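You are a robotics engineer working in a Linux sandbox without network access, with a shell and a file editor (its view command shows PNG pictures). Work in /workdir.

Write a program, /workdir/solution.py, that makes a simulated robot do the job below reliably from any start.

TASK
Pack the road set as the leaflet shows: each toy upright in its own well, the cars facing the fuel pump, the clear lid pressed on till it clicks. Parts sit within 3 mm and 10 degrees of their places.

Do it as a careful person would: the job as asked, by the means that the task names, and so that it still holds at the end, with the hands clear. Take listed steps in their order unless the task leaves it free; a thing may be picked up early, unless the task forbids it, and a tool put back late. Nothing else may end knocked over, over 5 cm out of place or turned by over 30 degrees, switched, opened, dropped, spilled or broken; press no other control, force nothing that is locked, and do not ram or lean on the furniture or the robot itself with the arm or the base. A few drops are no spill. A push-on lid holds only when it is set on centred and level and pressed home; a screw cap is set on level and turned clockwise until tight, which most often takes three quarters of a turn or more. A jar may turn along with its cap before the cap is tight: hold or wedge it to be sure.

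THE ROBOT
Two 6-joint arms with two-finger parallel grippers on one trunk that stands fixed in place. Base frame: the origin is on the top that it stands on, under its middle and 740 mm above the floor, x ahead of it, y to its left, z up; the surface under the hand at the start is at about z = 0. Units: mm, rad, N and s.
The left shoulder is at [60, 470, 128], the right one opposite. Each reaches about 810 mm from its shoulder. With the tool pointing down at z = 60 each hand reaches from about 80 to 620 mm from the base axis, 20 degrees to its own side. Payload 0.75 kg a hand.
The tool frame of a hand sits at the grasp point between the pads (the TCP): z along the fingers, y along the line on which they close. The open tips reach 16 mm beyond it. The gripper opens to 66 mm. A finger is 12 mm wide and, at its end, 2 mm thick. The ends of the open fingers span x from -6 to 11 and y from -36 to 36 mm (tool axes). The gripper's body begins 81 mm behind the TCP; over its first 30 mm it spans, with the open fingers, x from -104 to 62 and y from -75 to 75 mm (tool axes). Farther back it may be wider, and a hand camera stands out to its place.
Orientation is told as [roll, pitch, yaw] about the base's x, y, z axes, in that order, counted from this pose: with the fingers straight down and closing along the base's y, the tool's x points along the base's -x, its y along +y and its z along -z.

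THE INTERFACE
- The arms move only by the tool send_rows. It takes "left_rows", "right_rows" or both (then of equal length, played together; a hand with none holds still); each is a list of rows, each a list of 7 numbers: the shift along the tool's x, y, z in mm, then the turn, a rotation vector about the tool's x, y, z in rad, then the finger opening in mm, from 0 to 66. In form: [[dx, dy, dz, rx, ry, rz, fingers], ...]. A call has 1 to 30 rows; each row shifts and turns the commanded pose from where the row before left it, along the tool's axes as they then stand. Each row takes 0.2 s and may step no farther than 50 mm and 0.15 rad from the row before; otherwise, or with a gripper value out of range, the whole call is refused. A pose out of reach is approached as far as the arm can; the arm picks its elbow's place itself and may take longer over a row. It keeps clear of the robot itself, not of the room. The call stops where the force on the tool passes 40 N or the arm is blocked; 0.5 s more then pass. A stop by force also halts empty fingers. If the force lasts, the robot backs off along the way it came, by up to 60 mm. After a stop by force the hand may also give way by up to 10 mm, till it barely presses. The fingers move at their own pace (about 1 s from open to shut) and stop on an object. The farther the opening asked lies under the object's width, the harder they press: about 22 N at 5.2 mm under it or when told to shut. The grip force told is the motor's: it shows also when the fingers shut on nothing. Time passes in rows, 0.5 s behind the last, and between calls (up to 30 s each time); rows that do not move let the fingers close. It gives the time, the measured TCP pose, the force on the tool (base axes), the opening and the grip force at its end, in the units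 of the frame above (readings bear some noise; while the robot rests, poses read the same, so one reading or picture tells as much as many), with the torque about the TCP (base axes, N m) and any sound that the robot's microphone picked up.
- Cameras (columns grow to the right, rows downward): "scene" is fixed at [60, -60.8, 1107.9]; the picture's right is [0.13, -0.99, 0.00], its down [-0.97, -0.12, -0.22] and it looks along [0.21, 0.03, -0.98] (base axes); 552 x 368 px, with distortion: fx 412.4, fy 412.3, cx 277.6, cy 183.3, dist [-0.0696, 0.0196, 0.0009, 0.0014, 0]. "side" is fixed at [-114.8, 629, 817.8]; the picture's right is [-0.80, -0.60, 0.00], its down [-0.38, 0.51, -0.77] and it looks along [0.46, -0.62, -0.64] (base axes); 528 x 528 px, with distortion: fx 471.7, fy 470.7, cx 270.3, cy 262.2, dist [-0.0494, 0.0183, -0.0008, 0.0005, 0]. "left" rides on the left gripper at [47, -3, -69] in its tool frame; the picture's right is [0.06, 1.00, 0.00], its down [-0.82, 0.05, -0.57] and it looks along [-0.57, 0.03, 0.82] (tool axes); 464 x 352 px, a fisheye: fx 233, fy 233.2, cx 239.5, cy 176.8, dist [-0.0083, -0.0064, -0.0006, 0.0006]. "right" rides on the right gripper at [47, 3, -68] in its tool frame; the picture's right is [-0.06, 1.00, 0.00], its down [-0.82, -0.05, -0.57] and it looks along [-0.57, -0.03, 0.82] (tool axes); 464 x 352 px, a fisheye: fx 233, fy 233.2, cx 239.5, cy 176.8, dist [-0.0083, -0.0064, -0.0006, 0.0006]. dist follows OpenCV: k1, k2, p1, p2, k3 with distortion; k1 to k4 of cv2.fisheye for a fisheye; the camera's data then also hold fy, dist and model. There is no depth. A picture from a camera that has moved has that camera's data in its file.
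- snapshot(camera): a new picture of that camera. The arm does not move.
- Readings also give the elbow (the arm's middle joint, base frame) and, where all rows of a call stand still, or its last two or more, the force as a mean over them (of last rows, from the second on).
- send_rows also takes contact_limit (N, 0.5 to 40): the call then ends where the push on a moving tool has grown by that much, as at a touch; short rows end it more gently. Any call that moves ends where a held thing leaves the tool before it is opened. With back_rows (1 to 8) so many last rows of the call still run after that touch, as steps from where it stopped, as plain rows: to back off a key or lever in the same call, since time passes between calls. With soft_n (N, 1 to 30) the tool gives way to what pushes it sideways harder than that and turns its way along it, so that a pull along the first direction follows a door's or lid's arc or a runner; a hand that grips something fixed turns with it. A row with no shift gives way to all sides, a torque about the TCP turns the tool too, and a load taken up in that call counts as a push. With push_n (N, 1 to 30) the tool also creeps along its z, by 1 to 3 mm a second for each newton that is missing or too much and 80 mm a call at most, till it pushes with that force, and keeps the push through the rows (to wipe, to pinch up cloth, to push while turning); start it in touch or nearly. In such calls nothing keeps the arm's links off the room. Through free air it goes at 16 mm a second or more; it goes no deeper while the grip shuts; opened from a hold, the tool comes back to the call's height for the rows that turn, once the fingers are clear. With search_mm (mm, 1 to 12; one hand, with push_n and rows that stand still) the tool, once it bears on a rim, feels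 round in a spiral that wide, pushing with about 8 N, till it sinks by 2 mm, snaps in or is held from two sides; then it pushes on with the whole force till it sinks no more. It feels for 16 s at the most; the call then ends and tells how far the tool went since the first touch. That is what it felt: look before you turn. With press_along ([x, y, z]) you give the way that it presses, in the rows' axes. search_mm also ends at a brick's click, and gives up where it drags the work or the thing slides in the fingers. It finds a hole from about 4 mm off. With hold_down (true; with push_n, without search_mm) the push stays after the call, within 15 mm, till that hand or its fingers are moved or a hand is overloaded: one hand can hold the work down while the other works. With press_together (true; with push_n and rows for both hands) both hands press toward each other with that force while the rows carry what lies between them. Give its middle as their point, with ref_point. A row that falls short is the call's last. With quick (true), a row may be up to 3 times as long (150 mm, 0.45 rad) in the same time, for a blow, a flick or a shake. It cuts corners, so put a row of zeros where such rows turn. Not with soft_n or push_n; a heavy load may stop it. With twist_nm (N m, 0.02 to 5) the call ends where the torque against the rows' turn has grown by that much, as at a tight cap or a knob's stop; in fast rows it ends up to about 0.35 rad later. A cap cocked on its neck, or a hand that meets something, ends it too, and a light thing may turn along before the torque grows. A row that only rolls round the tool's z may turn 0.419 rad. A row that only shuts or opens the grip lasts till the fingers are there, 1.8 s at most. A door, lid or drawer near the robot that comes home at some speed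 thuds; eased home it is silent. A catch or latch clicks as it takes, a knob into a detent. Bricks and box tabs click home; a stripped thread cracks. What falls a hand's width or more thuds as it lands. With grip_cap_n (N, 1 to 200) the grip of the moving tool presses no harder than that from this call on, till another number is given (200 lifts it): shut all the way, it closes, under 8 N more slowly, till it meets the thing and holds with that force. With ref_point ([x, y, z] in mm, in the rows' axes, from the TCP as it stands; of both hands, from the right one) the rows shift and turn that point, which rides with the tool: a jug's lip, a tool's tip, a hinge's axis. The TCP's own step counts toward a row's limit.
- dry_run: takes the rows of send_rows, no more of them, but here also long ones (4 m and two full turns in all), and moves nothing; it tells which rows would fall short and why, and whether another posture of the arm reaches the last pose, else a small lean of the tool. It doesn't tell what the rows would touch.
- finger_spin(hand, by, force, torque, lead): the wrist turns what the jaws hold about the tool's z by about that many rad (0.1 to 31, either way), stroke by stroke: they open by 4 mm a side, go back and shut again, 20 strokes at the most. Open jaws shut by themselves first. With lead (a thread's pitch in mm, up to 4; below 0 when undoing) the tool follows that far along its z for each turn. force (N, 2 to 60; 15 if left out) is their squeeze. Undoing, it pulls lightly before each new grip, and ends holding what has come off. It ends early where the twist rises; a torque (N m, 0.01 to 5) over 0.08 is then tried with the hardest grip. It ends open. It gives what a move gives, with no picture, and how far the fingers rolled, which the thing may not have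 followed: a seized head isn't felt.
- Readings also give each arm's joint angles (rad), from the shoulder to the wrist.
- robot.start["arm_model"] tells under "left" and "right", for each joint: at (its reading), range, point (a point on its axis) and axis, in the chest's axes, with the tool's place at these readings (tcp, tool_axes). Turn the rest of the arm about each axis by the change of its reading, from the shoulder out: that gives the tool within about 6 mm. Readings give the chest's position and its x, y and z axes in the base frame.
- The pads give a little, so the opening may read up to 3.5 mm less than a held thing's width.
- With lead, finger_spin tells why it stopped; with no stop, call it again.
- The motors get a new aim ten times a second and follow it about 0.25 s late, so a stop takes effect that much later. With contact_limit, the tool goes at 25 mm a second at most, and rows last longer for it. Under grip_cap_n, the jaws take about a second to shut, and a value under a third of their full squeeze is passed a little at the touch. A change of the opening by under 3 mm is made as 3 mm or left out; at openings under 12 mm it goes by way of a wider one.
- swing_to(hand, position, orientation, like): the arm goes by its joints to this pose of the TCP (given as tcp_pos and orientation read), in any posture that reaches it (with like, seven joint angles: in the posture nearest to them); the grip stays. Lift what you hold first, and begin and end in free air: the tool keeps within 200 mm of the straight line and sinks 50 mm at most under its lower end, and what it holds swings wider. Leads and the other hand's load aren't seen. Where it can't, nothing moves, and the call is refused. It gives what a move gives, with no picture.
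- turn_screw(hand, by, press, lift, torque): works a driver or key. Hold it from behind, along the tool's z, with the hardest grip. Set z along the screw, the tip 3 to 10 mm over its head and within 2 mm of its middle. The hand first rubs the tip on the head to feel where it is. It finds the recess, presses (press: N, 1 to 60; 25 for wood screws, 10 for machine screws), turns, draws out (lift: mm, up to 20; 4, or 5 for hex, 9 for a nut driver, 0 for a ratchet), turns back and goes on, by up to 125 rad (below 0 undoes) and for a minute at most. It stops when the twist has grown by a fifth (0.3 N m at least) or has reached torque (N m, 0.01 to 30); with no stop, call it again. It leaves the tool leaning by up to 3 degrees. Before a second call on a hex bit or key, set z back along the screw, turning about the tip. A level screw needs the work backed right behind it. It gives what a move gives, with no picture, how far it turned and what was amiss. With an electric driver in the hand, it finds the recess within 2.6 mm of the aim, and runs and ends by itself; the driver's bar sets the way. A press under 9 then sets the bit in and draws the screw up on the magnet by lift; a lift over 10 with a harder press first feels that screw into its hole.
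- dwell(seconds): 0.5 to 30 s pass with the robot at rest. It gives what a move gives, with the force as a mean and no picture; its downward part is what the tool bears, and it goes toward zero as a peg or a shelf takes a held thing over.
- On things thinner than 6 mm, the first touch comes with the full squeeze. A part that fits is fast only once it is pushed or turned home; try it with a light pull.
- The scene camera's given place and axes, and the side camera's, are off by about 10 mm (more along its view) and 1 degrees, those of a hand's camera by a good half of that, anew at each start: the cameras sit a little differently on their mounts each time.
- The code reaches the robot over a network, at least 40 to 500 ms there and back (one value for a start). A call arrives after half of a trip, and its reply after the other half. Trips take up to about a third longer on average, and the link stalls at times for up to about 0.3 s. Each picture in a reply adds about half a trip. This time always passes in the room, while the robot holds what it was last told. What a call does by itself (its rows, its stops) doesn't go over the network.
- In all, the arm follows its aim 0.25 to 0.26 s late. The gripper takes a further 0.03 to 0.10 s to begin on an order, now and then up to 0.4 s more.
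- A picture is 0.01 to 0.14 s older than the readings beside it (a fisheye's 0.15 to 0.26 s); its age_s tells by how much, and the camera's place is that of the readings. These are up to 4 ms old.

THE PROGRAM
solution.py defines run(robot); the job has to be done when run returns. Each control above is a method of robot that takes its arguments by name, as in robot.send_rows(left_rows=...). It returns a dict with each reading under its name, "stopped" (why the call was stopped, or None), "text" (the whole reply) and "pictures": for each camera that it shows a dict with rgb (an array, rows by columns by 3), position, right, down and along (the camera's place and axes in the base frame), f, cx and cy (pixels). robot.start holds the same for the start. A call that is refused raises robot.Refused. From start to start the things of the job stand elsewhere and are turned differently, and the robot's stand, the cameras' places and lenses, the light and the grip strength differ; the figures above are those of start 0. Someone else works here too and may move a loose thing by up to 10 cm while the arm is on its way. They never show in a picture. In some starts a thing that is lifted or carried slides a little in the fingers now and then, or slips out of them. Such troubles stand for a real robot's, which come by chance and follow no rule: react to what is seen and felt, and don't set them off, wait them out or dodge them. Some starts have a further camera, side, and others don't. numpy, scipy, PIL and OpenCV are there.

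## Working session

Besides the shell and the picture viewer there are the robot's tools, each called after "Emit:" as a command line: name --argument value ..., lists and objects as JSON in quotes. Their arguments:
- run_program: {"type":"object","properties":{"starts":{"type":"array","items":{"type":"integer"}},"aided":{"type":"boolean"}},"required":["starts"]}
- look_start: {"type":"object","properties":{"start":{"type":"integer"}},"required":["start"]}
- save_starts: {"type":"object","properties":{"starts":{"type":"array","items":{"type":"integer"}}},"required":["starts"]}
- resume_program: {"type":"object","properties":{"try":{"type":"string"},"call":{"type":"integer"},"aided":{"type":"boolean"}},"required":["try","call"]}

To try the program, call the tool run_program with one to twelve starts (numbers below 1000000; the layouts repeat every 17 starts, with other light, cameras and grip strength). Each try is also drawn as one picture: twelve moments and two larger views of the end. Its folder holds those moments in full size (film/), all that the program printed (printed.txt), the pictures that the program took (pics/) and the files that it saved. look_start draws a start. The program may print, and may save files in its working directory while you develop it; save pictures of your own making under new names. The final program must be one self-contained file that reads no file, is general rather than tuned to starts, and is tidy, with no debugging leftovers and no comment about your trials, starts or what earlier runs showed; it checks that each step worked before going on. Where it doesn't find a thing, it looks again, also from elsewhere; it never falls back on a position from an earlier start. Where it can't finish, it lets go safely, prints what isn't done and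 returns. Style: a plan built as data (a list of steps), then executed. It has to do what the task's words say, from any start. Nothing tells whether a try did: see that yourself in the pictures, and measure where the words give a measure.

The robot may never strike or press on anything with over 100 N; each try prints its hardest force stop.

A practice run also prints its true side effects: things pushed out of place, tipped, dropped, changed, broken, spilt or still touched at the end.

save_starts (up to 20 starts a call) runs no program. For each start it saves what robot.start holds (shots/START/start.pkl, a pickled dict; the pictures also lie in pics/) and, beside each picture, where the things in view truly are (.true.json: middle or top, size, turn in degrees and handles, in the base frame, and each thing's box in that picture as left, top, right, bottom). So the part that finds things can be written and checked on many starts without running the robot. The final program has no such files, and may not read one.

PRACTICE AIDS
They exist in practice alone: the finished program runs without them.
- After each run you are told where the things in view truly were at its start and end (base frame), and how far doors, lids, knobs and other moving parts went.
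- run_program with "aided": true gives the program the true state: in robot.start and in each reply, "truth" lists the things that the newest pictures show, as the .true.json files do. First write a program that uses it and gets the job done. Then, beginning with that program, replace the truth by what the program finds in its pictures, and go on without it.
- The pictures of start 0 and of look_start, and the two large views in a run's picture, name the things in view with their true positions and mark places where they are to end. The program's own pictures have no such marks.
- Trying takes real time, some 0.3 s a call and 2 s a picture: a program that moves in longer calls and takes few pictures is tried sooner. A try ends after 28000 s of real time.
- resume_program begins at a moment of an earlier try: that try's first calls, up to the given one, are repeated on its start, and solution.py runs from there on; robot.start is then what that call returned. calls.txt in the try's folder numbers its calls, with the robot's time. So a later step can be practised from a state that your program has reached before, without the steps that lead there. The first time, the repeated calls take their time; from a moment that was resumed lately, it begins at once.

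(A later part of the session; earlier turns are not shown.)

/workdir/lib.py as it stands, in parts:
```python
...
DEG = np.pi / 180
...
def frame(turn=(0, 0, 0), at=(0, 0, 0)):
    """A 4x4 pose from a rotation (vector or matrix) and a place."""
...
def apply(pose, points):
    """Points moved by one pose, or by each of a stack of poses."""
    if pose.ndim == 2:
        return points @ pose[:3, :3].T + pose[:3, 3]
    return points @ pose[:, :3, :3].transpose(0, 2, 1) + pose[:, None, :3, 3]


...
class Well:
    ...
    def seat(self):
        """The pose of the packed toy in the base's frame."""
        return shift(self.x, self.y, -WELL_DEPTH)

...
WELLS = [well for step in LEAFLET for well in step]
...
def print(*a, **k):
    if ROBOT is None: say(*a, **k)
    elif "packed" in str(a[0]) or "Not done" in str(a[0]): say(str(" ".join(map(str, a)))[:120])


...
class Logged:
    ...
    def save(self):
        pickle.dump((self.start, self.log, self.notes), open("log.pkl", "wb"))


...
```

View /workdir/v/a.png

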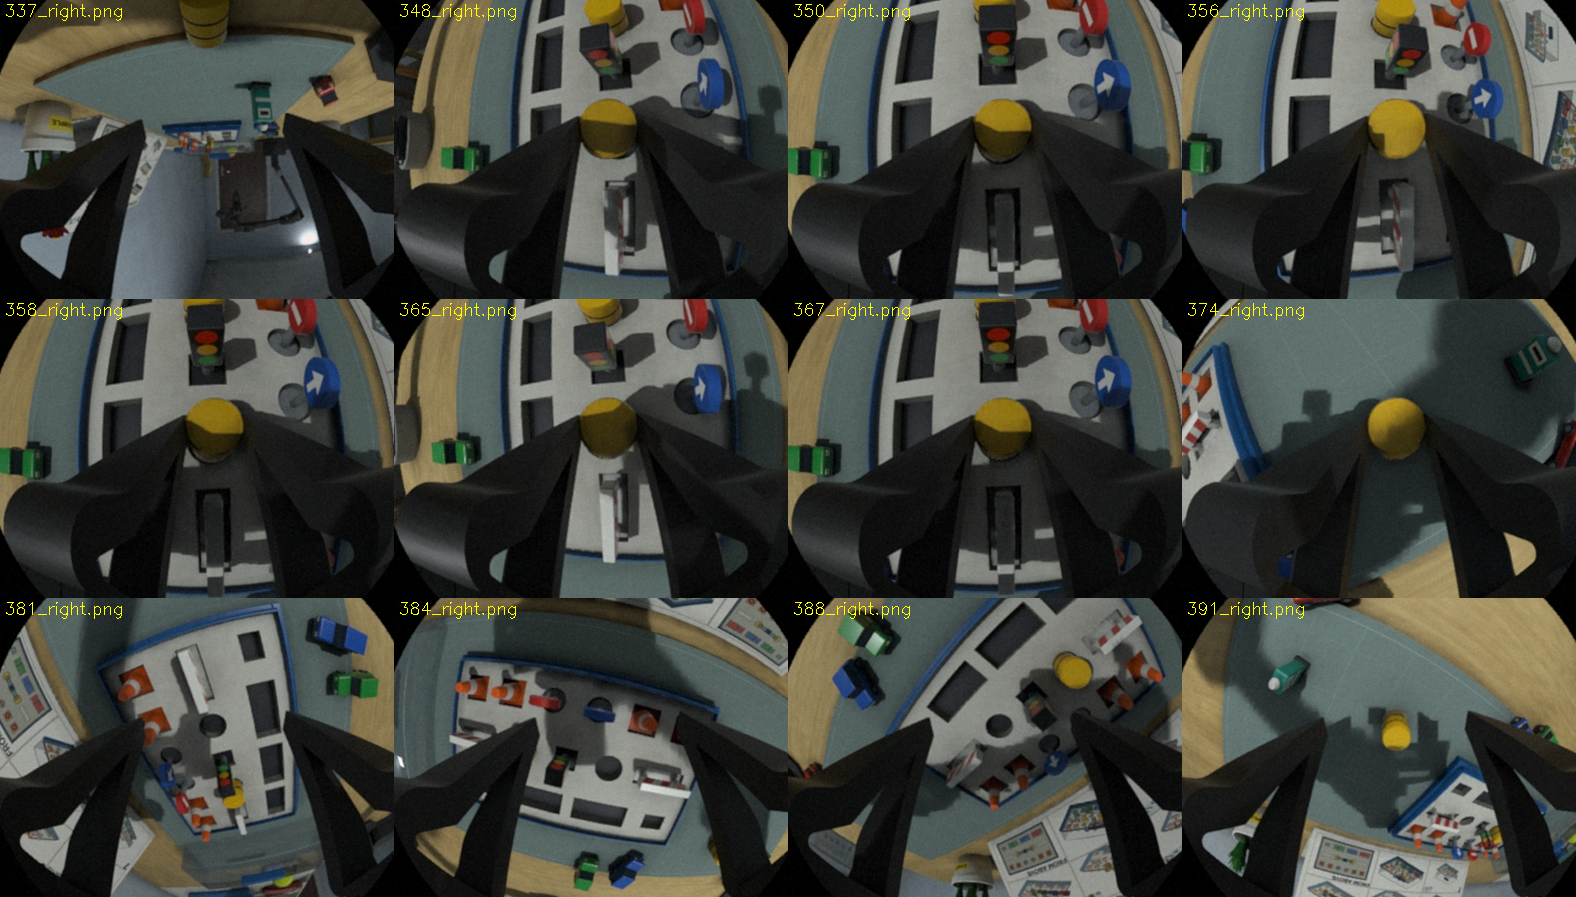

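View /workdir/v/b.png

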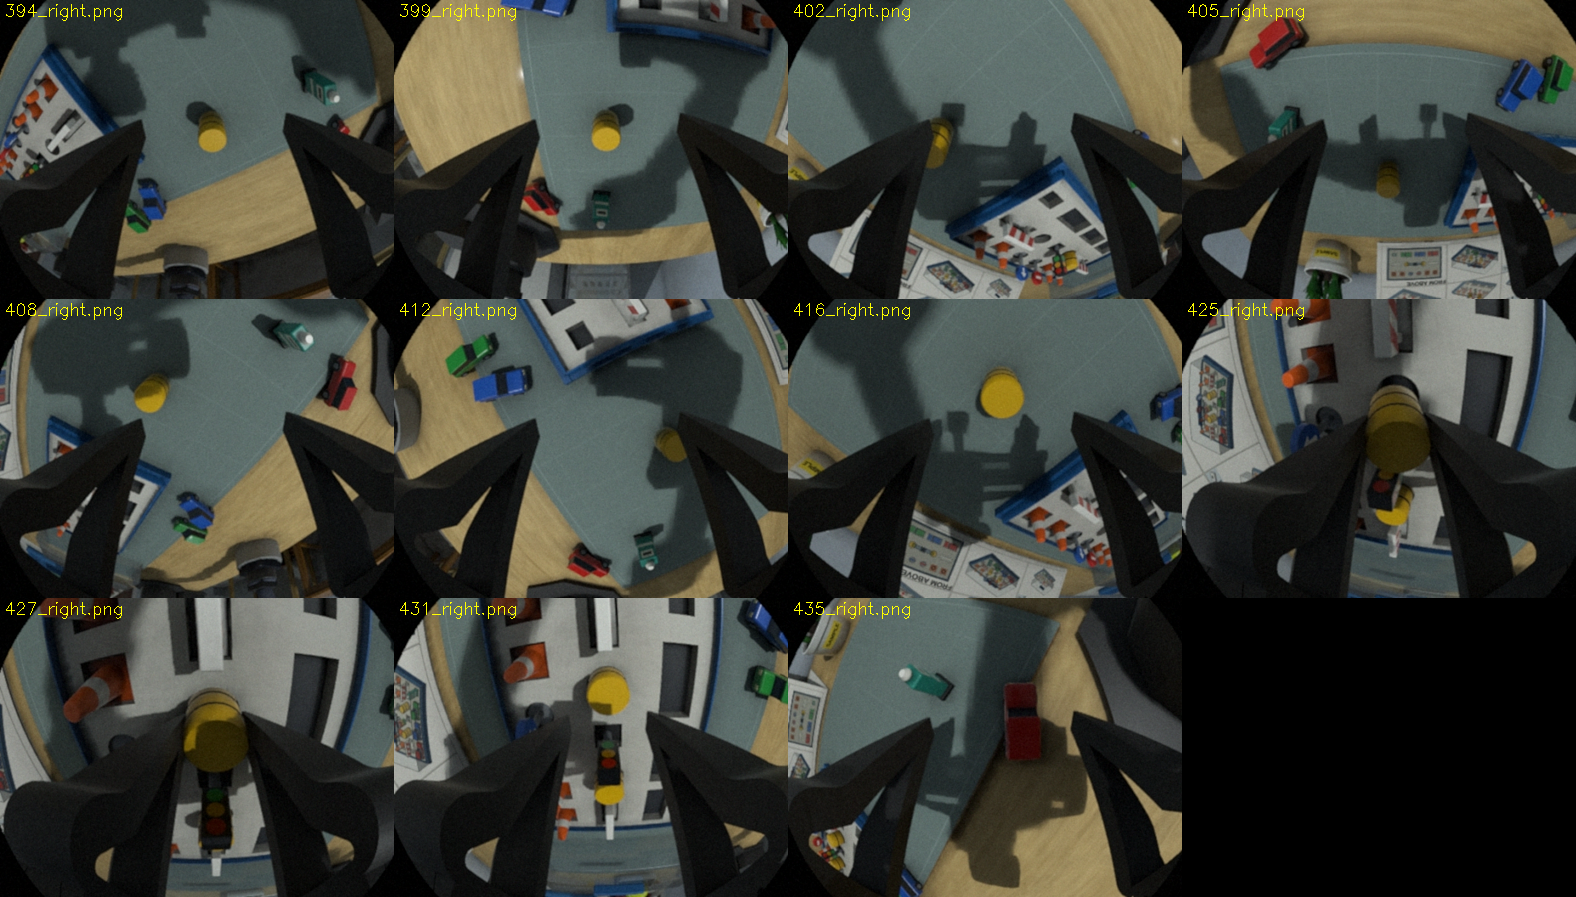

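Emit:
run_program --starts '[280728,430771,262064,960629,178035,885457,787215,832946,117128,388976,620500,487833]'

```text
start 280728: the program ran to its end; ended at 842 s after 466 calls; force stops 0; side effects: none; picture: runs/033_start280728/film.png
truly, at the start (base frame, mm): road set base middle [354.0, 20.0, 20.0], turned -90.0 degrees; traffic cone middle [478.0, -119.0, 31.0], turned -157.0 degrees; traffic cone middle [430.0, -273.0, 31.0], turned 107.0 degrees; traffic cone middle [366.0, -418.0, 31.0], turned -126.0 degrees; traffic cone middle [465.0, -474.0, 9.0], turned 14.0 degrees; stop sign middle [429.0, -182.0, 37.0], turned -131.0 degrees; arrow sign middle [497.0, -299.0, 37.0], turned 80.0 degrees; road barrier middle [318.0, -160.0, 28.0], turned -147.0 degrees; toy drum middle [328.0, -247.0, 28.0], turned 16.0 degrees; road barrier middle [318.0, -340.0, 28.0], turned -73.0 degrees; toy drum middle [421.0, -367.0, 28.0], turned 7.0 degrees; traffic light middle [497.0, -395.0, 39.0], turned -79.0 degrees; little red car middle [223.0, -356.0, 24.0], turned -3.0 degrees; little blue car middle [246.0, -229.0, 24.0], turned -141.0 degrees; little green car middle [219.0, 161.0, 24.0], turned 128.0 degrees; fuel pump middle [88.0, -212.0, 28.0], turned -136.0 degrees
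truly, at the end (base frame, mm): road set base middle [354.0, 19.0, 20.0], turned -90.0 degrees; traffic cone middle [409.0, 129.0, 35.0], turned -90.0 degrees; traffic cone middle [408.0, 85.0, 35.0], turned -90.0 degrees; traffic cone middle [408.0, -47.0, 35.0], turned 89.0 degrees; traffic cone middle [407.0, -91.0, 35.0], turned 0.0 degrees; stop sign middle [408.0, 40.0, 41.0], turned -91.0 degrees; arrow sign middle [408.0, -3.0, 41.0], turned 89.0 degrees; road barrier middle [354.0, -80.0, 32.0], turned -91.0 degrees; toy drum middle [354.0, -25.0, 32.0], turned 68.0 degrees; road barrier middle [355.0, 117.0, 32.0], turned 89.0 degrees; toy drum middle [355.0, 63.0, 32.0], turned -25.0 degrees; traffic light middle [355.0, 19.0, 43.0], turned -90.0 degrees; little red car middle [300.0, 117.0, 28.0], turned -91.0 degrees; little blue car middle [300.0, 45.0, 28.0], turned -91.0 degrees; little green car middle [299.0, -27.0, 28.0], turned -90.0 degrees; fuel pump middle [299.0, -90.0, 41.0], turned -90.0 degrees
The set is packed and the lid has clicked home.

start 430771: the program ran to its end; ended at 953 s after 470 calls; force stops 0; side effects: none; picture: runs/033_start430771/film.png
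truly, at the start (base frame, mm): road set base middle [406.0, 43.0, 20.0], turned 92.0 degrees; traffic cone middle [497.0, -217.0, 31.0], turned -22.0 degrees; traffic cone middle [454.0, -248.0, 31.0], turned -93.0 degrees; traffic cone middle [429.0, -316.0, 31.0], turned -55.0 degrees; traffic cone middle [474.0, -399.0, 31.0], turned 61.0 degrees; stop sign middle [480.0, -143.0, 37.0], turned -50.0 degrees; arrow sign middle [430.0, -364.0, 37.0], turned -5.0 degrees; road barrier middle [321.0, -149.0, 28.0], turned -50.0 degrees; toy drum middle [335.0, -298.0, 28.0], turned 125.0 degrees; road barrier middle [341.0, -358.0, 28.0], turned 90.0 degrees; toy drum middle [371.0, -428.0, 28.0], turned -167.0 degrees; traffic light middle [298.0, -406.0, 39.0], turned -165.0 degrees; little red car middle [219.0, -331.0, 24.0], turned 79.0 degrees; little blue car middle [144.0, 72.0, 15.0], turned 40.0 degrees; little green car middle [144.0, -161.0, 13.0], turned 97.0 degrees; fuel pump middle [123.0, -317.0, 28.0], turned -22.0 degrees
truly, at the end (base frame, mm): road set base middle [405.0, 42.0, 20.0], turned 92.0 degrees; traffic cone middle [356.0, -69.0, 35.0], turned 2.0 degrees; traffic cone middle [353.0, -27.0, 35.0], turned -178.0 degrees; traffic cone middle [347.0, 151.0, 35.0], turned 92.0 degrees; traffic cone middle [349.0, 107.0, 35.0], turned 93.0 degrees; stop sign middle [353.0, 17.0, 41.0], turned 92.0 degrees; arrow sign middle [350.0, 62.0, 41.0], turned 92.0 degrees; road barrier middle [401.0, 140.0, 32.0], turned 92.0 degrees; toy drum middle [406.0, -3.0, 32.0], turned -60.0 degrees; road barrier middle [410.0, -55.0, 32.0], turned -88.0 degrees; toy drum middle [404.0, 86.0, 32.0], turned -177.0 degrees; traffic light middle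 [406.0, 42.0, 43.0], turned 2.0 degrees; little red car middle [463.0, -53.0, 28.0], turned 93.0 degrees; little blue car middle [461.0, 18.0, 28.0], turned 92.0 degrees; little green car middle [458.0, 89.0, 28.0], turned 92.0 degrees; fuel pump middle [455.0, 153.0, 41.0], turned -88.0 degrees
The set is packed and the lid has clicked home.

start 262064: the program ran to its end; ended at 986 s after 485 calls; force stops 0; side effects: none; picture: runs/033_start262064/film.png
truly, at the start (base frame, mm): road set base middle [354.0, -30.0, 20.0], turned -90.0 degrees; traffic cone middle [494.0, -192.0, 31.0], turned 20.0 degrees; traffic cone middle [476.0, -349.0, 31.0], turned 126.0 degrees; traffic cone middle [425.0, -366.0, 31.0], turned 165.0 degrees; traffic cone middle [458.0, -475.0, 31.0], turned -47.0 degrees; stop sign middle [494.0, -143.0, 37.0], turned -1.0 degrees; arrow sign middle [328.0, -288.0, 37.0], turned -70.0 degrees; road barrier middle [395.0, -232.0, 28.0], turned -11.0 degrees; toy drum middle [384.0, -303.0, 28.0], turned 136.0 degrees; road barrier middle [310.0, -387.0, 28.0], turned 93.0 degrees; toy drum middle [393.0, -478.0, 28.0], turned -144.0 degrees; traffic light middle [342.0, -441.0, 39.0], turned 161.0 degrees; little red car middle [184.0, -115.0, 24.0], turned 159.0 degrees; little blue car middle [113.0, -20.0, 15.0], turned 126.0 degrees; little green car middle [144.0, -220.0, 13.0], turned -104.0 degrees; fuel pump middle [237.0, -386.0, 37.0], turned 89.0 degrees
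truly, at the end (base frame, mm): road set base middle [353.0, -31.0, 20.0], turned -90.0 degrees; traffic cone middle [408.0, -140.0, 35.0], turned 180.0 degrees; traffic cone middle [408.0, 80.0, 35.0], turned -92.0 degrees; traffic cone middle [408.0, 36.0, 35.0], turned -91.0 degrees; traffic cone middle [408.0, -97.0, 35.0], turned -179.0 degrees; stop sign middle [407.0, -9.0, 41.0], turned 90.0 degrees; arrow sign middle [407.0, -53.0, 41.0], turned 90.0 degrees; road barrier middle [353.0, -129.0, 32.0], turned 90.0 degrees; toy drum middle [353.0, 13.0, 32.0], turned 92.0 degrees; road barrier middle [354.0, 68.0, 32.0], turned -90.0 degrees; toy drum middle [353.0, -75.0, 32.0], turned -45.0 degrees; traffic light middle [354.0, -31.0, 43.0], turned 0.0 degrees; little red car middle [299.0, 67.0, 28.0], turned -90.0 degrees; little blue car middle [299.0, -5.0, 28.0], turned -90.0 degrees; little green car middle [299.0, -77.0, 28.0], turned -90.0 degrees; fuel pump middle [299.0, -141.0, 41.0], turned 89.0 degrees
pack toy 3 of the leaflet's step 6: the fingers missed the green car
The set is packed and the lid has clicked home.

start 960629: the program ran to its end; ended at 774 s after 429 calls; force stops 0; side effects: none; picture: runs/033_start960629/film.png
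truly, at the start (base frame, mm): road set base middle [385.0, 29.0, 20.0], turned -103.0 degrees; traffic cone middle [353.0, -176.0, 31.0], turned 113.0 degrees; traffic cone middle [497.0, -408.0, 31.0], turned 2.0 degrees; traffic cone middle [478.0, -313.0, 31.0], turned -124.0 degrees; traffic cone middle [430.0, -329.0, 31.0], turned -32.0 degrees; stop sign middle [396.0, -204.0, 37.0], turned 0.0 degrees; arrow sign middle [305.0, -320.0, 37.0], turned -158.0 degrees; road barrier middle [304.0, -200.0, 28.0], turned -96.0 degrees; toy drum middle [398.0, -469.0, 13.0], turned -4.0 degrees; road barrier middle [424.0, -259.0, 28.0], turned -114.0 degrees; toy drum middle [344.0, -389.0, 28.0], turned -164.0 degrees; traffic light middle [470.0, -256.0, 39.0], turned 45.0 degrees; little red car middle [209.0, -95.0, 24.0], turned -148.0 degrees; little blue car middle [197.0, 115.0, 24.0], turned 60.0 degrees; little green car middle [81.0, -138.0, 15.0], turned -1.0 degrees; fuel pump middle [269.0, -403.0, 37.0], turned -99.0 degrees
truly, at the end (base frame, mm): road set base middle [385.0, 28.0, 20.0], turned -104.0 degrees; traffic cone middle [464.0, 122.0, 35.0], turned 166.0 degrees; traffic cone middle [453.0, 79.0, 35.0], turned -14.0 degrees; traffic cone middle [413.0, -91.0, 35.0], turned 77.0 degrees; traffic cone middle [423.0, -48.0, 35.0], turned -14.0 degrees; stop sign middle [443.0, 37.0, 41.0], turned 77.0 degrees; arrow sign middle [432.0, -7.0, 41.0], turned -104.0 degrees; road barrier middle [408.0, 124.0, 32.0], turned 76.0 degrees; toy drum middle [374.0, -15.0, 32.0], turned -115.0 degrees; road barrier middle [363.0, -67.0, 32.0], turned -104.0 degrees; toy drum middle [396.0, 71.0, 32.0], turned 162.0 degrees; traffic light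 middle [384.0, 28.0, 43.0], turned 166.0 degrees; little red car middle [354.0, 136.0, 28.0], turned -104.0 degrees; little blue car middle [339.0, 66.0, 28.0], turned -103.0 degrees; little green car middle [322.0, -5.0, 28.0], turned -103.0 degrees; fuel pump middle [306.0, -66.0, 41.0], turned -104.0 degrees
The set is packed and the lid has clicked home.

start 178035: the program ran to its end; ended at 896 s after 444 calls; force stops 0; side effects: none; picture: runs/033_start178035/film.png
truly, at the start (base frame, mm): road set base middle [354.0, 20.0, 20.0], turned -90.0 degrees; traffic cone middle [489.0, -148.0, 31.0], turned -118.0 degrees; traffic cone middle [445.0, -390.0, 31.0], turned -86.0 degrees; traffic cone middle [436.0, -272.0, 31.0], turned 83.0 degrees; traffic cone middle [428.0, -474.0, 9.0], turned 0.0 degrees; stop sign middle [400.0, -185.0, 37.0], turned 158.0 degrees; arrow sign middle [357.0, -335.0, 37.0], turned 175.0 degrees; road barrier middle [312.0, -174.0, 28.0], turned 54.0 degrees; toy drum middle [376.0, -425.0, 28.0], turned 89.0 degrees; road barrier middle [313.0, -279.0, 28.0], turned 40.0 degrees; toy drum middle [296.0, -344.0, 28.0], turned -125.0 degrees; traffic light middle [429.0, -347.0, 39.0], turned 138.0 degrees; little red car middle [186.0, -367.0, 24.0], turned 17.0 degrees; little blue car middle [268.0, -412.0, 24.0], turned 102.0 degrees; little green car middle [218.0, -19.0, 24.0], turned -31.0 degrees; fuel pump middle [27.0, -119.0, 28.0], turned -138.0 degrees
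truly, at the end (base frame, mm): road set base middle [353.0, 20.0, 20.0], turned -90.0 degrees; traffic cone middle [408.0, -46.0, 35.0], turned 0.0 degrees; traffic cone middle [407.0, 86.0, 35.0], turned -89.0 degrees; traffic cone middle [408.0, 130.0, 35.0], turned -180.0 degrees; traffic cone middle [408.0, -90.0, 35.0], turned -90.0 degrees; stop sign middle [408.0, 42.0, 41.0], turned -90.0 degrees; arrow sign middle [407.0, -3.0, 41.0], turned 90.0 degrees; road barrier middle [354.0, -79.0, 32.0], turned 90.0 degrees; toy drum middle [353.0, 63.0, 32.0], turned 63.0 degrees; road barrier middle [354.0, 117.0, 32.0], turned -90.0 degrees; toy drum middle [353.0, -24.0, 32.0], turned 110.0 degrees; traffic light middle [354.0, 20.0, 43.0], turned 90.0 degrees; little red car middle [299.0, 118.0, 28.0], turned -90.0 degrees; little blue car middle [300.0, 46.0, 28.0], turned -89.0 degrees; little green car middle [300.0, -27.0, 28.0], turned -89.0 degrees; fuel pump middle [300.0, -90.0, 41.0], turned 90.0 degrees
The set is packed and the lid has clicked home.

start 885457: the program ran to its end; ended at 950 s after 485 calls; force stops 0; side effects: none; picture: runs/033_start885457/film.png
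truly, at the start (base frame, mm): road set base middle [341.0, 16.0, 20.0], turned -90.0 degrees; traffic cone middle [471.0, -73.0, 31.0], turned -169.0 degrees; traffic cone middle [454.0, -322.0, 31.0], turned 151.0 degrees; traffic cone middle [511.0, -262.0, 22.0], turned -176.0 degrees; traffic cone middle [425.0, -370.0, 31.0], turned -48.0 degrees; stop sign middle [391.0, -168.0, 37.0], turned 165.0 degrees; arrow sign middle [458.0, -425.0, 37.0], turned 21.0 degrees; road barrier middle [300.0, -211.0, 28.0], turned -48.0 degrees; toy drum middle [406.0, -318.0, 28.0], turned -72.0 degrees; road barrier middle [350.0, -312.0, 28.0], turned -38.0 degrees; toy drum middle [330.0, -464.0, 13.0], turned -179.0 degrees; traffic light middle [305.0, -365.0, 39.0], turned 129.0 degrees; little red car middle [210.0, -377.0, 24.0], turned 55.0 degrees; little blue car middle [184.0, -97.0, 24.0], turned 101.0 degrees; little green car middle [131.0, -267.0, 15.0], turned 24.0 degrees; fuel pump middle [295.0, -481.0, 8.0], turned 39.0 degrees
truly, at the end (base frame, mm): road set base middle [340.0, 17.0, 20.0], turned -90.0 degrees; traffic cone middle [396.0, 125.0, 35.0], turned -90.0 degrees; traffic cone middle [395.0, -50.0, 35.0], turned -91.0 degrees; traffic cone middle [394.0, -94.0, 35.0], turned 0.0 degrees; traffic cone middle [395.0, 83.0, 35.0], turned -92.0 degrees; stop sign middle [394.0, 38.0, 41.0], turned -91.0 degrees; arrow sign middle [393.0, -6.0, 41.0], turned 90.0 degrees; road barrier middle [342.0, 115.0, 32.0], turned 90.0 degrees; toy drum middle [340.0, 61.0, 32.0], turned -124.0 degrees; road barrier middle [340.0, -81.0, 32.0], turned 89.0 degrees; toy drum middle [340.0, -28.0, 32.0], turned -33.0 degrees; traffic light middle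 [340.0, 16.0, 43.0], turned 0.0 degrees; little red car middle [287.0, 115.0, 28.0], turned -90.0 degrees; little blue car middle [286.0, 43.0, 28.0], turned -90.0 degrees; little green car middle [286.0, -30.0, 28.0], turned -90.0 degrees; fuel pump middle [285.0, -94.0, 41.0], turned 89.0 degrees
press the lid on: the lid is not where it was
The set is packed and the lid has clicked home.

start 787215: the program ran to its end; ended at 1207 s after 580 calls; force stops 0; side effects: none; picture: runs/033_start787215/film.png
truly, at the start (base frame, mm): road set base middle [358.0, 87.0, 20.0], turned -9.0 degrees; traffic cone middle [474.0, -65.0, 31.0], turned 117.0 degrees; traffic cone middle [352.0, -219.0, 31.0], turned -89.0 degrees; traffic cone middle [473.0, -215.0, 31.0], turned 19.0 degrees; traffic cone middle [420.0, -259.0, 31.0], turned 126.0 degrees; stop sign middle [476.0, -140.0, 37.0], turned 85.0 degrees; arrow sign middle [513.0, -384.0, 28.0], turned 56.0 degrees; road barrier middle [301.0, -120.0, 28.0], turned -12.0 degrees; toy drum middle [356.0, -281.0, 28.0], turned -177.0 degrees; road barrier middle [312.0, -297.0, 28.0], turned -105.0 degrees; toy drum middle [412.0, -185.0, 28.0], turned -15.0 degrees; traffic light middle [496.0, -273.0, 39.0], turned -112.0 degrees; little red car middle [184.0, -251.0, 24.0], turned 83.0 degrees; little blue car middle [90.0, -109.0, 15.0], turned 118.0 degrees; little green car middle [142.0, 0.0, 15.0], turned 31.0 degrees; fuel pump middle [186.0, -148.0, 37.0], turned 155.0 degrees
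truly, at the end (base frame, mm): road set base middle [357.0, 86.0, 20.0], turned -8.0 degrees; traffic cone middle [475.0, 123.0, 35.0], turned 172.0 degrees; traffic cone middle [299.0, 150.0, 35.0], turned -98.0 degrees; traffic cone middle [256.0, 155.0, 35.0], turned 173.0 degrees; traffic cone middle [430.0, 130.0, 35.0], turned 85.0 degrees; stop sign middle [344.0, 142.0, 41.0], turned 172.0 degrees; arrow sign middle [387.0, 136.0, 41.0], turned 172.0 degrees; road barrier middle [455.0, 71.0, 32.0], turned -8.0 degrees; toy drum middle [401.0, 80.0, 32.0], turned 151.0 degrees; road barrier middle [260.0, 100.0, 32.0], turned -8.0 degrees; toy drum middle [314.0, 92.0, 32.0], turned 37.0 degrees; traffic light middle [356.0, 85.0, 43.0], turned 172.0 degrees; little red car middle [252.0, 46.0, 28.0], turned -9.0 degrees; little blue car middle [323.0, 36.0, 28.0], turned -8.0 degrees; little green car middle [395.0, 26.0, 28.0], turned -8.0 degrees; fuel pump middle [459.0, 17.0, 41.0], turned -9.0 degrees
pack toy 2 of the leaflet's step 4: the traffic light would not go into its well
pack toy 1 of the leaflet's step 5: the drum is not where it was
The set is packed and the lid has clicked home.

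start 832946: the program ran to its end; ended at 796 s after 428 calls; force stops 0; side effects: none; picture: runs/033_start832946/film.png
truly, at the start (base frame, mm): road set base middle [354.0, 20.0, 20.0], turned -90.0 degrees; traffic cone middle [477.0, 59.0, 31.0], turned -24.0 degrees; traffic cone middle [434.0, -262.0, 31.0], turned -144.0 degrees; traffic cone middle [397.0, -338.0, 31.0], turned -97.0 degrees; traffic cone middle [473.0, -425.0, 31.0], turned 120.0 degrees; stop sign middle [492.0, -2.0, 37.0], turned -176.0 degrees; arrow sign middle [467.0, -376.0, 37.0], turned 138.0 degrees; road barrier middle [311.0, -232.0, 28.0], turned -158.0 degrees; toy drum middle [495.0, -248.0, 28.0], turned 157.0 degrees; road barrier middle [316.0, -427.0, 28.0], turned -175.0 degrees; toy drum middle [369.0, -243.0, 28.0], turned 120.0 degrees; traffic light middle [295.0, -354.0, 39.0], turned -54.0 degrees; little red car middle [239.0, -256.0, 24.0], turned -81.0 degrees; little blue car middle [72.0, -315.0, 15.0], turned 113.0 degrees; little green car middle [184.0, 53.0, 24.0], turned -111.0 degrees; fuel pump middle [142.0, -204.0, 8.0], turned -33.0 degrees
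truly, at the end (base frame, mm): road set base middle [353.0, 18.0, 20.0], turned -90.0 degrees; traffic cone middle [408.0, 129.0, 35.0], turned 0.0 degrees; traffic cone middle [406.0, -92.0, 35.0], turned -91.0 degrees; traffic cone middle [407.0, -47.0, 35.0], turned -180.0 degrees; traffic cone middle [407.0, 85.0, 35.0], turned 90.0 degrees; stop sign middle [406.0, 40.0, 41.0], turned -90.0 degrees; arrow sign middle [407.0, -4.0, 41.0], turned -90.0 degrees; road barrier middle [353.0, -80.0, 32.0], turned -90.0 degrees; toy drum middle [352.0, -26.0, 32.0], turned 92.0 degrees; road barrier middle [353.0, 117.0, 32.0], turned 90.0 degrees; toy drum middle [353.0, 62.0, 32.0], turned -75.0 degrees; traffic light middle [353.0, 19.0, 43.0], turned 180.0 degrees; little red car middle [299.0, 117.0, 28.0], turned -90.0 degrees; little blue car middle [299.0, 44.0, 28.0], turned -90.0 degrees; little green car middle [298.0, -28.0, 28.0], turned -89.0 degrees; fuel pump middle [299.0, -92.0, 41.0], turned 90.0 degrees
The set is packed and the lid has clicked home.

start 117128: the program ran to its end; ended at 889 s after 478 calls; force stops 0; side effects: none; picture: runs/033_start117128/film.png
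truly, at the start (base frame, mm): road set base middle [386.0, 39.0, 20.0], turned -93.0 degrees; traffic cone middle [454.0, -180.0, 31.0], turned -102.0 degrees; traffic cone middle [375.0, -444.0, 22.0], turned -92.0 degrees; traffic cone middle [456.0, -256.0, 31.0], turned 165.0 degrees; traffic cone middle [402.0, -266.0, 31.0], turned -89.0 degrees; stop sign middle [358.0, -149.0, 37.0], turned 34.0 degrees; arrow sign middle [363.0, -240.0, 37.0], turned -174.0 degrees; road barrier middle [304.0, -200.0, 28.0], turned -96.0 degrees; toy drum middle [476.0, -413.0, 28.0], turned -96.0 degrees; road barrier middle [333.0, -327.0, 28.0], turned 72.0 degrees; toy drum middle [390.0, -317.0, 28.0], turned -98.0 degrees; traffic light middle [493.0, -327.0, 39.0], turned -83.0 degrees; little red car middle [121.0, 33.0, 15.0], turned -92.0 degrees; little blue car middle [50.0, -318.0, 15.0], turned 99.0 degrees; little green car middle [229.0, -10.0, 24.0], turned -162.0 degrees; fuel pump middle [143.0, -263.0, 8.0], turned -92.0 degrees
truly, at the end (base frame, mm): road set base middle [384.0, 39.0, 20.0], turned -93.0 degrees; traffic cone middle [441.0, 101.0, 35.0], turned -2.0 degrees; traffic cone middle [445.0, 145.0, 35.0], turned -4.0 degrees; traffic cone middle [435.0, -29.0, 35.0], turned -93.0 degrees; traffic cone middle [432.0, -73.0, 35.0], turned 177.0 degrees; stop sign middle [439.0, 58.0, 41.0], turned 87.0 degrees; arrow sign middle [436.0, 13.0, 41.0], turned 86.0 degrees; road barrier middle [379.0, -58.0, 32.0], turned -93.0 degrees; toy drum middle [382.0, -6.0, 32.0], turned -63.0 degrees; road barrier middle [390.0, 136.0, 32.0], turned 86.0 degrees; toy drum middle [387.0, 82.0, 32.0], turned -113.0 degrees; traffic light middle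 [384.0, 39.0, 43.0], turned -3.0 degrees; little red car middle [335.0, 140.0, 28.0], turned -93.0 degrees; little blue car middle [332.0, 67.0, 28.0], turned -93.0 degrees; little green car middle [327.0, -3.0, 28.0], turned -93.0 degrees; fuel pump middle [323.0, -68.0, 41.0], turned 87.0 degrees
pack toy 1 of the leaflet's step 4: the right arm was stopped: stopped in row 8 (right hand): the held thing left the tool; the commanded pose is now the measured one
The set is packed and the lid has clicked home.

start 388976: the program ran to its end; ended at 986 s after 482 calls; force stops 0; side effects: none; picture: runs/033_start388976/film.png
truly, at the start (base frame, mm): road set base middle [354.0, 20.0, 20.0], turned -90.0 degrees; traffic cone middle [480.0, 66.0, 31.0], turned 63.0 degrees; traffic cone middle [374.0, -266.0, 31.0], turned 17.0 degrees; traffic cone middle [490.0, -340.0, 31.0], turned 12.0 degrees; traffic cone middle [486.0, -408.0, 31.0], turned 89.0 degrees; stop sign middle [487.0, -29.0, 37.0], turned 179.0 degrees; arrow sign middle [498.0, -259.0, 37.0], turned -74.0 degrees; road barrier middle [379.0, -219.0, 28.0], turned 6.0 degrees; toy drum middle [336.0, -377.0, 28.0], turned 148.0 degrees; road barrier middle [398.0, -314.0, 28.0], turned -176.0 degrees; toy drum middle [399.0, -352.0, 28.0], turned 4.0 degrees; traffic light middle [443.0, -380.0, 39.0], turned 163.0 degrees; little red car middle [146.0, -276.0, 13.0], turned 111.0 degrees; little blue car middle [257.0, -170.0, 24.0], turned -23.0 degrees; little green car middle [142.0, 0.0, 15.0], turned 27.0 degrees; fuel pump middle [71.0, -180.0, 28.0], turned 18.0 degrees
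truly, at the end (base frame, mm): road set base middle [354.0, 20.0, 20.0], turned -90.0 degrees; traffic cone middle [407.0, 130.0, 35.0], turned 90.0 degrees; traffic cone middle [407.0, -46.0, 35.0], turned -180.0 degrees; traffic cone middle [408.0, -91.0, 35.0], turned 180.0 degrees; traffic cone middle [407.0, 85.0, 35.0], turned 90.0 degrees; stop sign middle [408.0, 42.0, 41.0], turned -90.0 degrees; arrow sign middle [408.0, -3.0, 41.0], turned 89.0 degrees; road barrier middle [354.0, 117.0, 32.0], turned -91.0 degrees; toy drum middle [353.0, -25.0, 32.0], turned 52.0 degrees; road barrier middle [353.0, -79.0, 32.0], turned -90.0 degrees; toy drum middle [354.0, 63.0, 32.0], turned -21.0 degrees; traffic light middle [354.0, 20.0, 43.0], turned 179.0 degrees; little red car middle [299.0, 118.0, 28.0], turned -90.0 degrees; little blue car middle [300.0, 46.0, 28.0], turned -90.0 degrees; little green car middle [300.0, -26.0, 28.0], turned -90.0 degrees; fuel pump middle [299.0, -90.0, 41.0], turned 90.0 degrees
press the lid on: the lid is not where it was
The set is packed and the lid has clicked home.

start 620500: the program ran to its end; ended at 908 s after 448 calls; force stops 0; side effects: none; picture: runs/033_start620500/film.png
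truly, at the start (base frame, mm): road set base middle [355.0, 66.0, 20.0], turned -91.0 degrees; traffic cone middle [481.0, -146.0, 31.0], turned -87.0 degrees; traffic cone middle [485.0, -233.0, 31.0], turned -176.0 degrees; traffic cone middle [422.0, -287.0, 31.0], turned 145.0 degrees; traffic cone middle [413.0, -354.0, 31.0], turned -153.0 degrees; stop sign middle [480.0, -76.0, 37.0], turned 21.0 degrees; arrow sign middle [393.0, -201.0, 37.0], turned 36.0 degrees; road barrier middle [299.0, -181.0, 28.0], turned 173.0 degrees; toy drum middle [373.0, -271.0, 28.0], turned -91.0 degrees; road barrier middle [349.0, -374.0, 28.0], turned 43.0 degrees; toy drum middle [490.0, -381.0, 28.0], turned 11.0 degrees; traffic light middle [357.0, -320.0, 39.0], turned 15.0 degrees; little red car middle [283.0, -271.0, 24.0], turned 142.0 degrees; little blue car middle [146.0, -253.0, 15.0], turned -110.0 degrees; little green car middle [56.0, -103.0, 15.0], turned -176.0 degrees; fuel pump middle [97.0, 29.0, 28.0], turned -136.0 degrees
truly, at the end (base frame, mm): road set base middle [354.0, 64.0, 20.0], turned -91.0 degrees; traffic cone middle [408.0, -2.0, 35.0], turned -91.0 degrees; traffic cone middle [407.0, -46.0, 35.0], turned -91.0 degrees; traffic cone middle [410.0, 174.0, 35.0], turned -1.0 degrees; traffic cone middle [410.0, 130.0, 35.0], turned -180.0 degrees; stop sign middle [409.0, 86.0, 41.0], turned 89.0 degrees; arrow sign middle [409.0, 41.0, 41.0], turned -91.0 degrees; road barrier middle [357.0, 162.0, 32.0], turned -92.0 degrees; toy drum middle [356.0, 108.0, 32.0], turned -122.0 degrees; road barrier middle [353.0, -34.0, 32.0], turned 89.0 degrees; toy drum middle [353.0, 20.0, 32.0], turned 16.0 degrees; traffic light middle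 [355.0, 65.0, 43.0], turned -1.0 degrees; little red car middle [302.0, 164.0, 28.0], turned -92.0 degrees; little blue car middle [301.0, 91.0, 28.0], turned -90.0 degrees; little green car middle [300.0, 20.0, 28.0], turned -91.0 degrees; fuel pump middle [299.0, -44.0, 41.0], turned -92.0 degrees
The set is packed and the lid has clicked home.

start 487833: the program ran to its end; ended at 976 s after 453 calls; force stops 0; side effects: none; picture: runs/033_start487833/film.png
truly, at the start (base frame, mm): road set base middle [354.0, 20.0, 20.0], turned -90.0 degrees; traffic cone middle [496.0, -103.0, 31.0], turned -97.0 degrees; traffic cone middle [328.0, -360.0, 31.0], turned 1.0 degrees; traffic cone middle [466.0, -445.0, 27.0], turned -129.0 degrees; traffic cone middle [454.0, -384.0, 31.0], turned -75.0 degrees; stop sign middle [442.0, -164.0, 37.0], turned -63.0 degrees; arrow sign middle [423.0, -316.0, 37.0], turned 153.0 degrees; road barrier middle [339.0, -194.0, 28.0], turned 77.0 degrees; toy drum middle [300.0, -458.0, 13.0], turned -5.0 degrees; road barrier middle [304.0, -295.0, 28.0], turned -84.0 degrees; toy drum middle [395.0, -235.0, 28.0], turned -21.0 degrees; traffic light middle [357.0, -322.0, 39.0], turned 163.0 degrees; little red car middle [169.0, -335.0, 21.0], turned -61.0 degrees; little blue car middle [204.0, -89.0, 24.0], turned -22.0 degrees; little green car middle [186.0, -34.0, 24.0], turned -5.0 degrees; fuel pump middle [253.0, -331.0, 37.0], turned 168.0 degrees
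truly, at the end (base frame, mm): road set base middle [353.0, 20.0, 20.0], turned -90.0 degrees; traffic cone middle [408.0, -46.0, 35.0], turned -90.0 degrees; traffic cone middle [408.0, 86.0, 35.0], turned 0.0 degrees; traffic cone middle [408.0, 130.0, 35.0], turned 0.0 degrees; traffic cone middle [407.0, -90.0, 35.0], turned -2.0 degrees; stop sign middle [408.0, 41.0, 41.0], turned 90.0 degrees; arrow sign middle [408.0, -3.0, 41.0], turned -90.0 degrees; road barrier middle [352.0, -79.0, 32.0], turned 89.0 degrees; toy drum middle [353.0, -24.0, 32.0], turned 168.0 degrees; road barrier middle [355.0, 117.0, 32.0], turned 90.0 degrees; toy drum middle [353.0, 65.0, 32.0], turned -56.0 degrees; traffic light middle [353.0, 20.0, 43.0], turned -1.0 degrees; little red car middle [299.0, 119.0, 28.0], turned -90.0 degrees; little blue car middle [300.0, 46.0, 28.0], turned -91.0 degrees; little green car middle [299.0, -26.0, 28.0], turned -90.0 degrees; fuel pump middle [299.0, -90.0, 41.0], turned -91.0 degrees
The set is packed and the lid has clicked home.
```

```bash
cd /workdir && cat > chk.py <<'E'
from lib import *
T={280728:"354 19 -90|409 129 408 85 408 -47 407 -91 408 40 408 -3 354 -80 354 -25 355 117 355 63 355 19 300 117 300 45 299 -27 299 -90",
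430771:"405 42 92|356 -69 353 -27 347 151 349 107 353 17 350 62 401 140 406 -3 410 -55 404 86 406 42 463 -53 461 18 458 89 455 153",
262064:"353 -31 -90|408 -140 408 80 408 36 408 -97 407 -9 407 -53 353 -129 353 13 354 68 353 -75 354 -31 299 67 299 -5 299 -77 299 -141",
960629:"385 28 -104|464 122 453 79 413 -91 423 -48 443 37 432 -7 408 124 374 -15 363 -67 396 71 384 28 354 136 339 66 322 -5 306 -66",
178035:"353 20 -90|408 -46 407 86 408 130 408 -90 408 42 407 -3 354 -79 353 63 354 117 353 -24 354 20 299 118 300 46 300 -27 300 -90",
885457:"340 17 -90|396 125 395 -50 394 -94 395 83 394 38 393 -6 342 115 340 61 340 -81 340 -28 340 16 287 115 286 43 286 -30 285 -94",
787215:"357 86 -8|475 123 299 150 256 155 430 130 344 142 387 136 455 71 401 80 260 100 314 92 356 85 252 46 323 36 395 26 459 17",
832946:"353 18 -90|408 129 406 -92 407 -47 407 85 406 40 407 -4 353 -80 352 -26 353 117 353 62 353 19 299 117 299 44 298 -28 299 -92",
117128:"384 39 -93|441 101 445 145 435 -29 432 -73 439 58 436 13 379 -58 382 -6 390 136 387 82 384 39 335 140 332 67 327 -3 323 -68",
388976:"354 20 -90|407 130 407 -46 408 -91 407 85 408 42 408 -3 354 117 353 -25 353 -79 354 63 354 20 299 118 300 46 300 -26 299 -90",
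620500:"354 64 -91|408 -2 407 -46 410 174 410 130 409 86 409 41 357 162 356 108 353 -34 353 20 355 65 302 164 301 91 300 20 299 -44",
487833:"353 20 -90|408 -46 408 86 408 130 407 -90 408 41 408 -3 352 -79 353 -24 355 117 353 65 353 20 299 119 300 46 299 -26 299 -90"}
names=['cone']*4+['stop sign','arrow sign','barrier','drum','barrier','drum','traffic light','red car','blue car','green car','pump']
print(sorted({w.toy for w in WELLS}))
for s,t in T.items():
    b,p=(np.array(x.split(),float) for x in t.split('|'));B=frame(Z*b[2]*DEG,[b[0],b[1],0]);worst=[]
    for n,xy in zip(names,p.reshape(-1,2)):
        worst.append((min(np.linalg.norm(apply(B,w.seat[:3,3])[:2]-xy) for w in WELLS if n in w.toy),n))
    print(s,'%.1f %s'%max(worst))
E
python chk.py; python - <<'E'
import glob
from PIL import Image,ImageDraw
runs=sorted(glob.glob('/workdir/runs/033*'),key=lambda r:int(r.split('start')[1]))
W,H=400,267
out=Image.new('RGB',(W*4,H*3))
for i,r in enumerate(runs):
    im=Image.open(sorted(glob.glob(r+'/film/*.png'))[-1]).convert('RGB');w,h=im.size
    im=im.crop((int(w*.14),int(h*.08),int(w*.86),int(h*.8))).resize((W,H),Image.LANCZOS)
    ImageDraw.Draw(im).text((4,4),r.split('/')[-1],fill='yellow');out.paste(im,(i%4*W,i//4*H))
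out.save('/workdir/v/ends.png')
E
cmp solution.py final_032.py && cmp solution.py runs/033_start487833/solution.py && echo same; grep -nE "DEV|note\(|pickle|open\(|truth|start [0-9]|run 0|trial" solution.py | head
```

```text
['arrow sign', 'barrier', 'blue car', 'cone', 'drum', 'fuel pump', 'green car', 'red car', 'stop sign', 'traffic light']
280728 1.4 pump
430771 1.8 barrier
262064 1.4 cone
960629 2.4 cone
178035 1.4 green car
885457 2.8 cone
787215 1.9 cone
832946 1.4 cone
117128 1.7 cone
388976 1.4 drum
620500 1.5 cone
487833 2.2 barrier
same
268:    def residuals(trial):
269:        return np.concatenate([m.misses(trial) for m in matches] + ([prior(trial)] if prior else []))
301:        pose = align(pose, [found], reach / 5, lambda trial: difference(tool_in_camera, trial)[3:] * 60)
630:    def prior(trial):
631:        return difference(expected, trial) * [0.6, 0.6, 0.5, 300, 300, 90]
879:        trials = np.array([shift(inward * way) @ pose for way in range(0, 130, 10)])
880:        return trials[np.minimum(self.room(self.inverse(trials)), margin).argmax()]
1281:        trials = frames(turns, apply(poses, shape.centre[None]) + steps[..., :3] - turns @ shape.centre)
1282:        scores = shape.score(trials.reshape(-1, 4, 4), views)[0]
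1284:            scores -= 600 * len(views) * world.buried(shape, trials.reshape(-1, 4, 4))
```

View /workdir/v/ends.png

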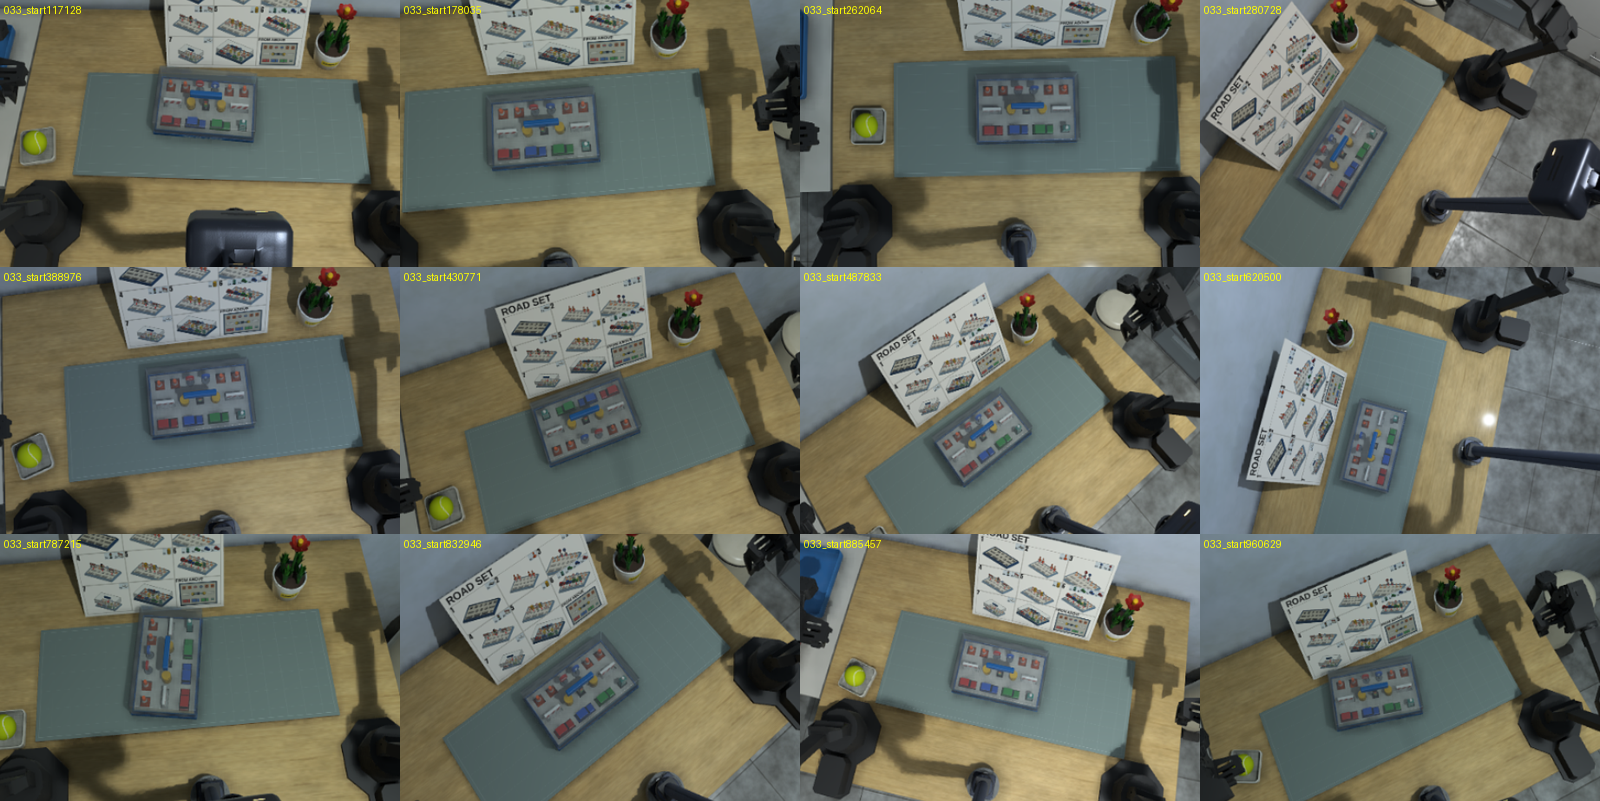

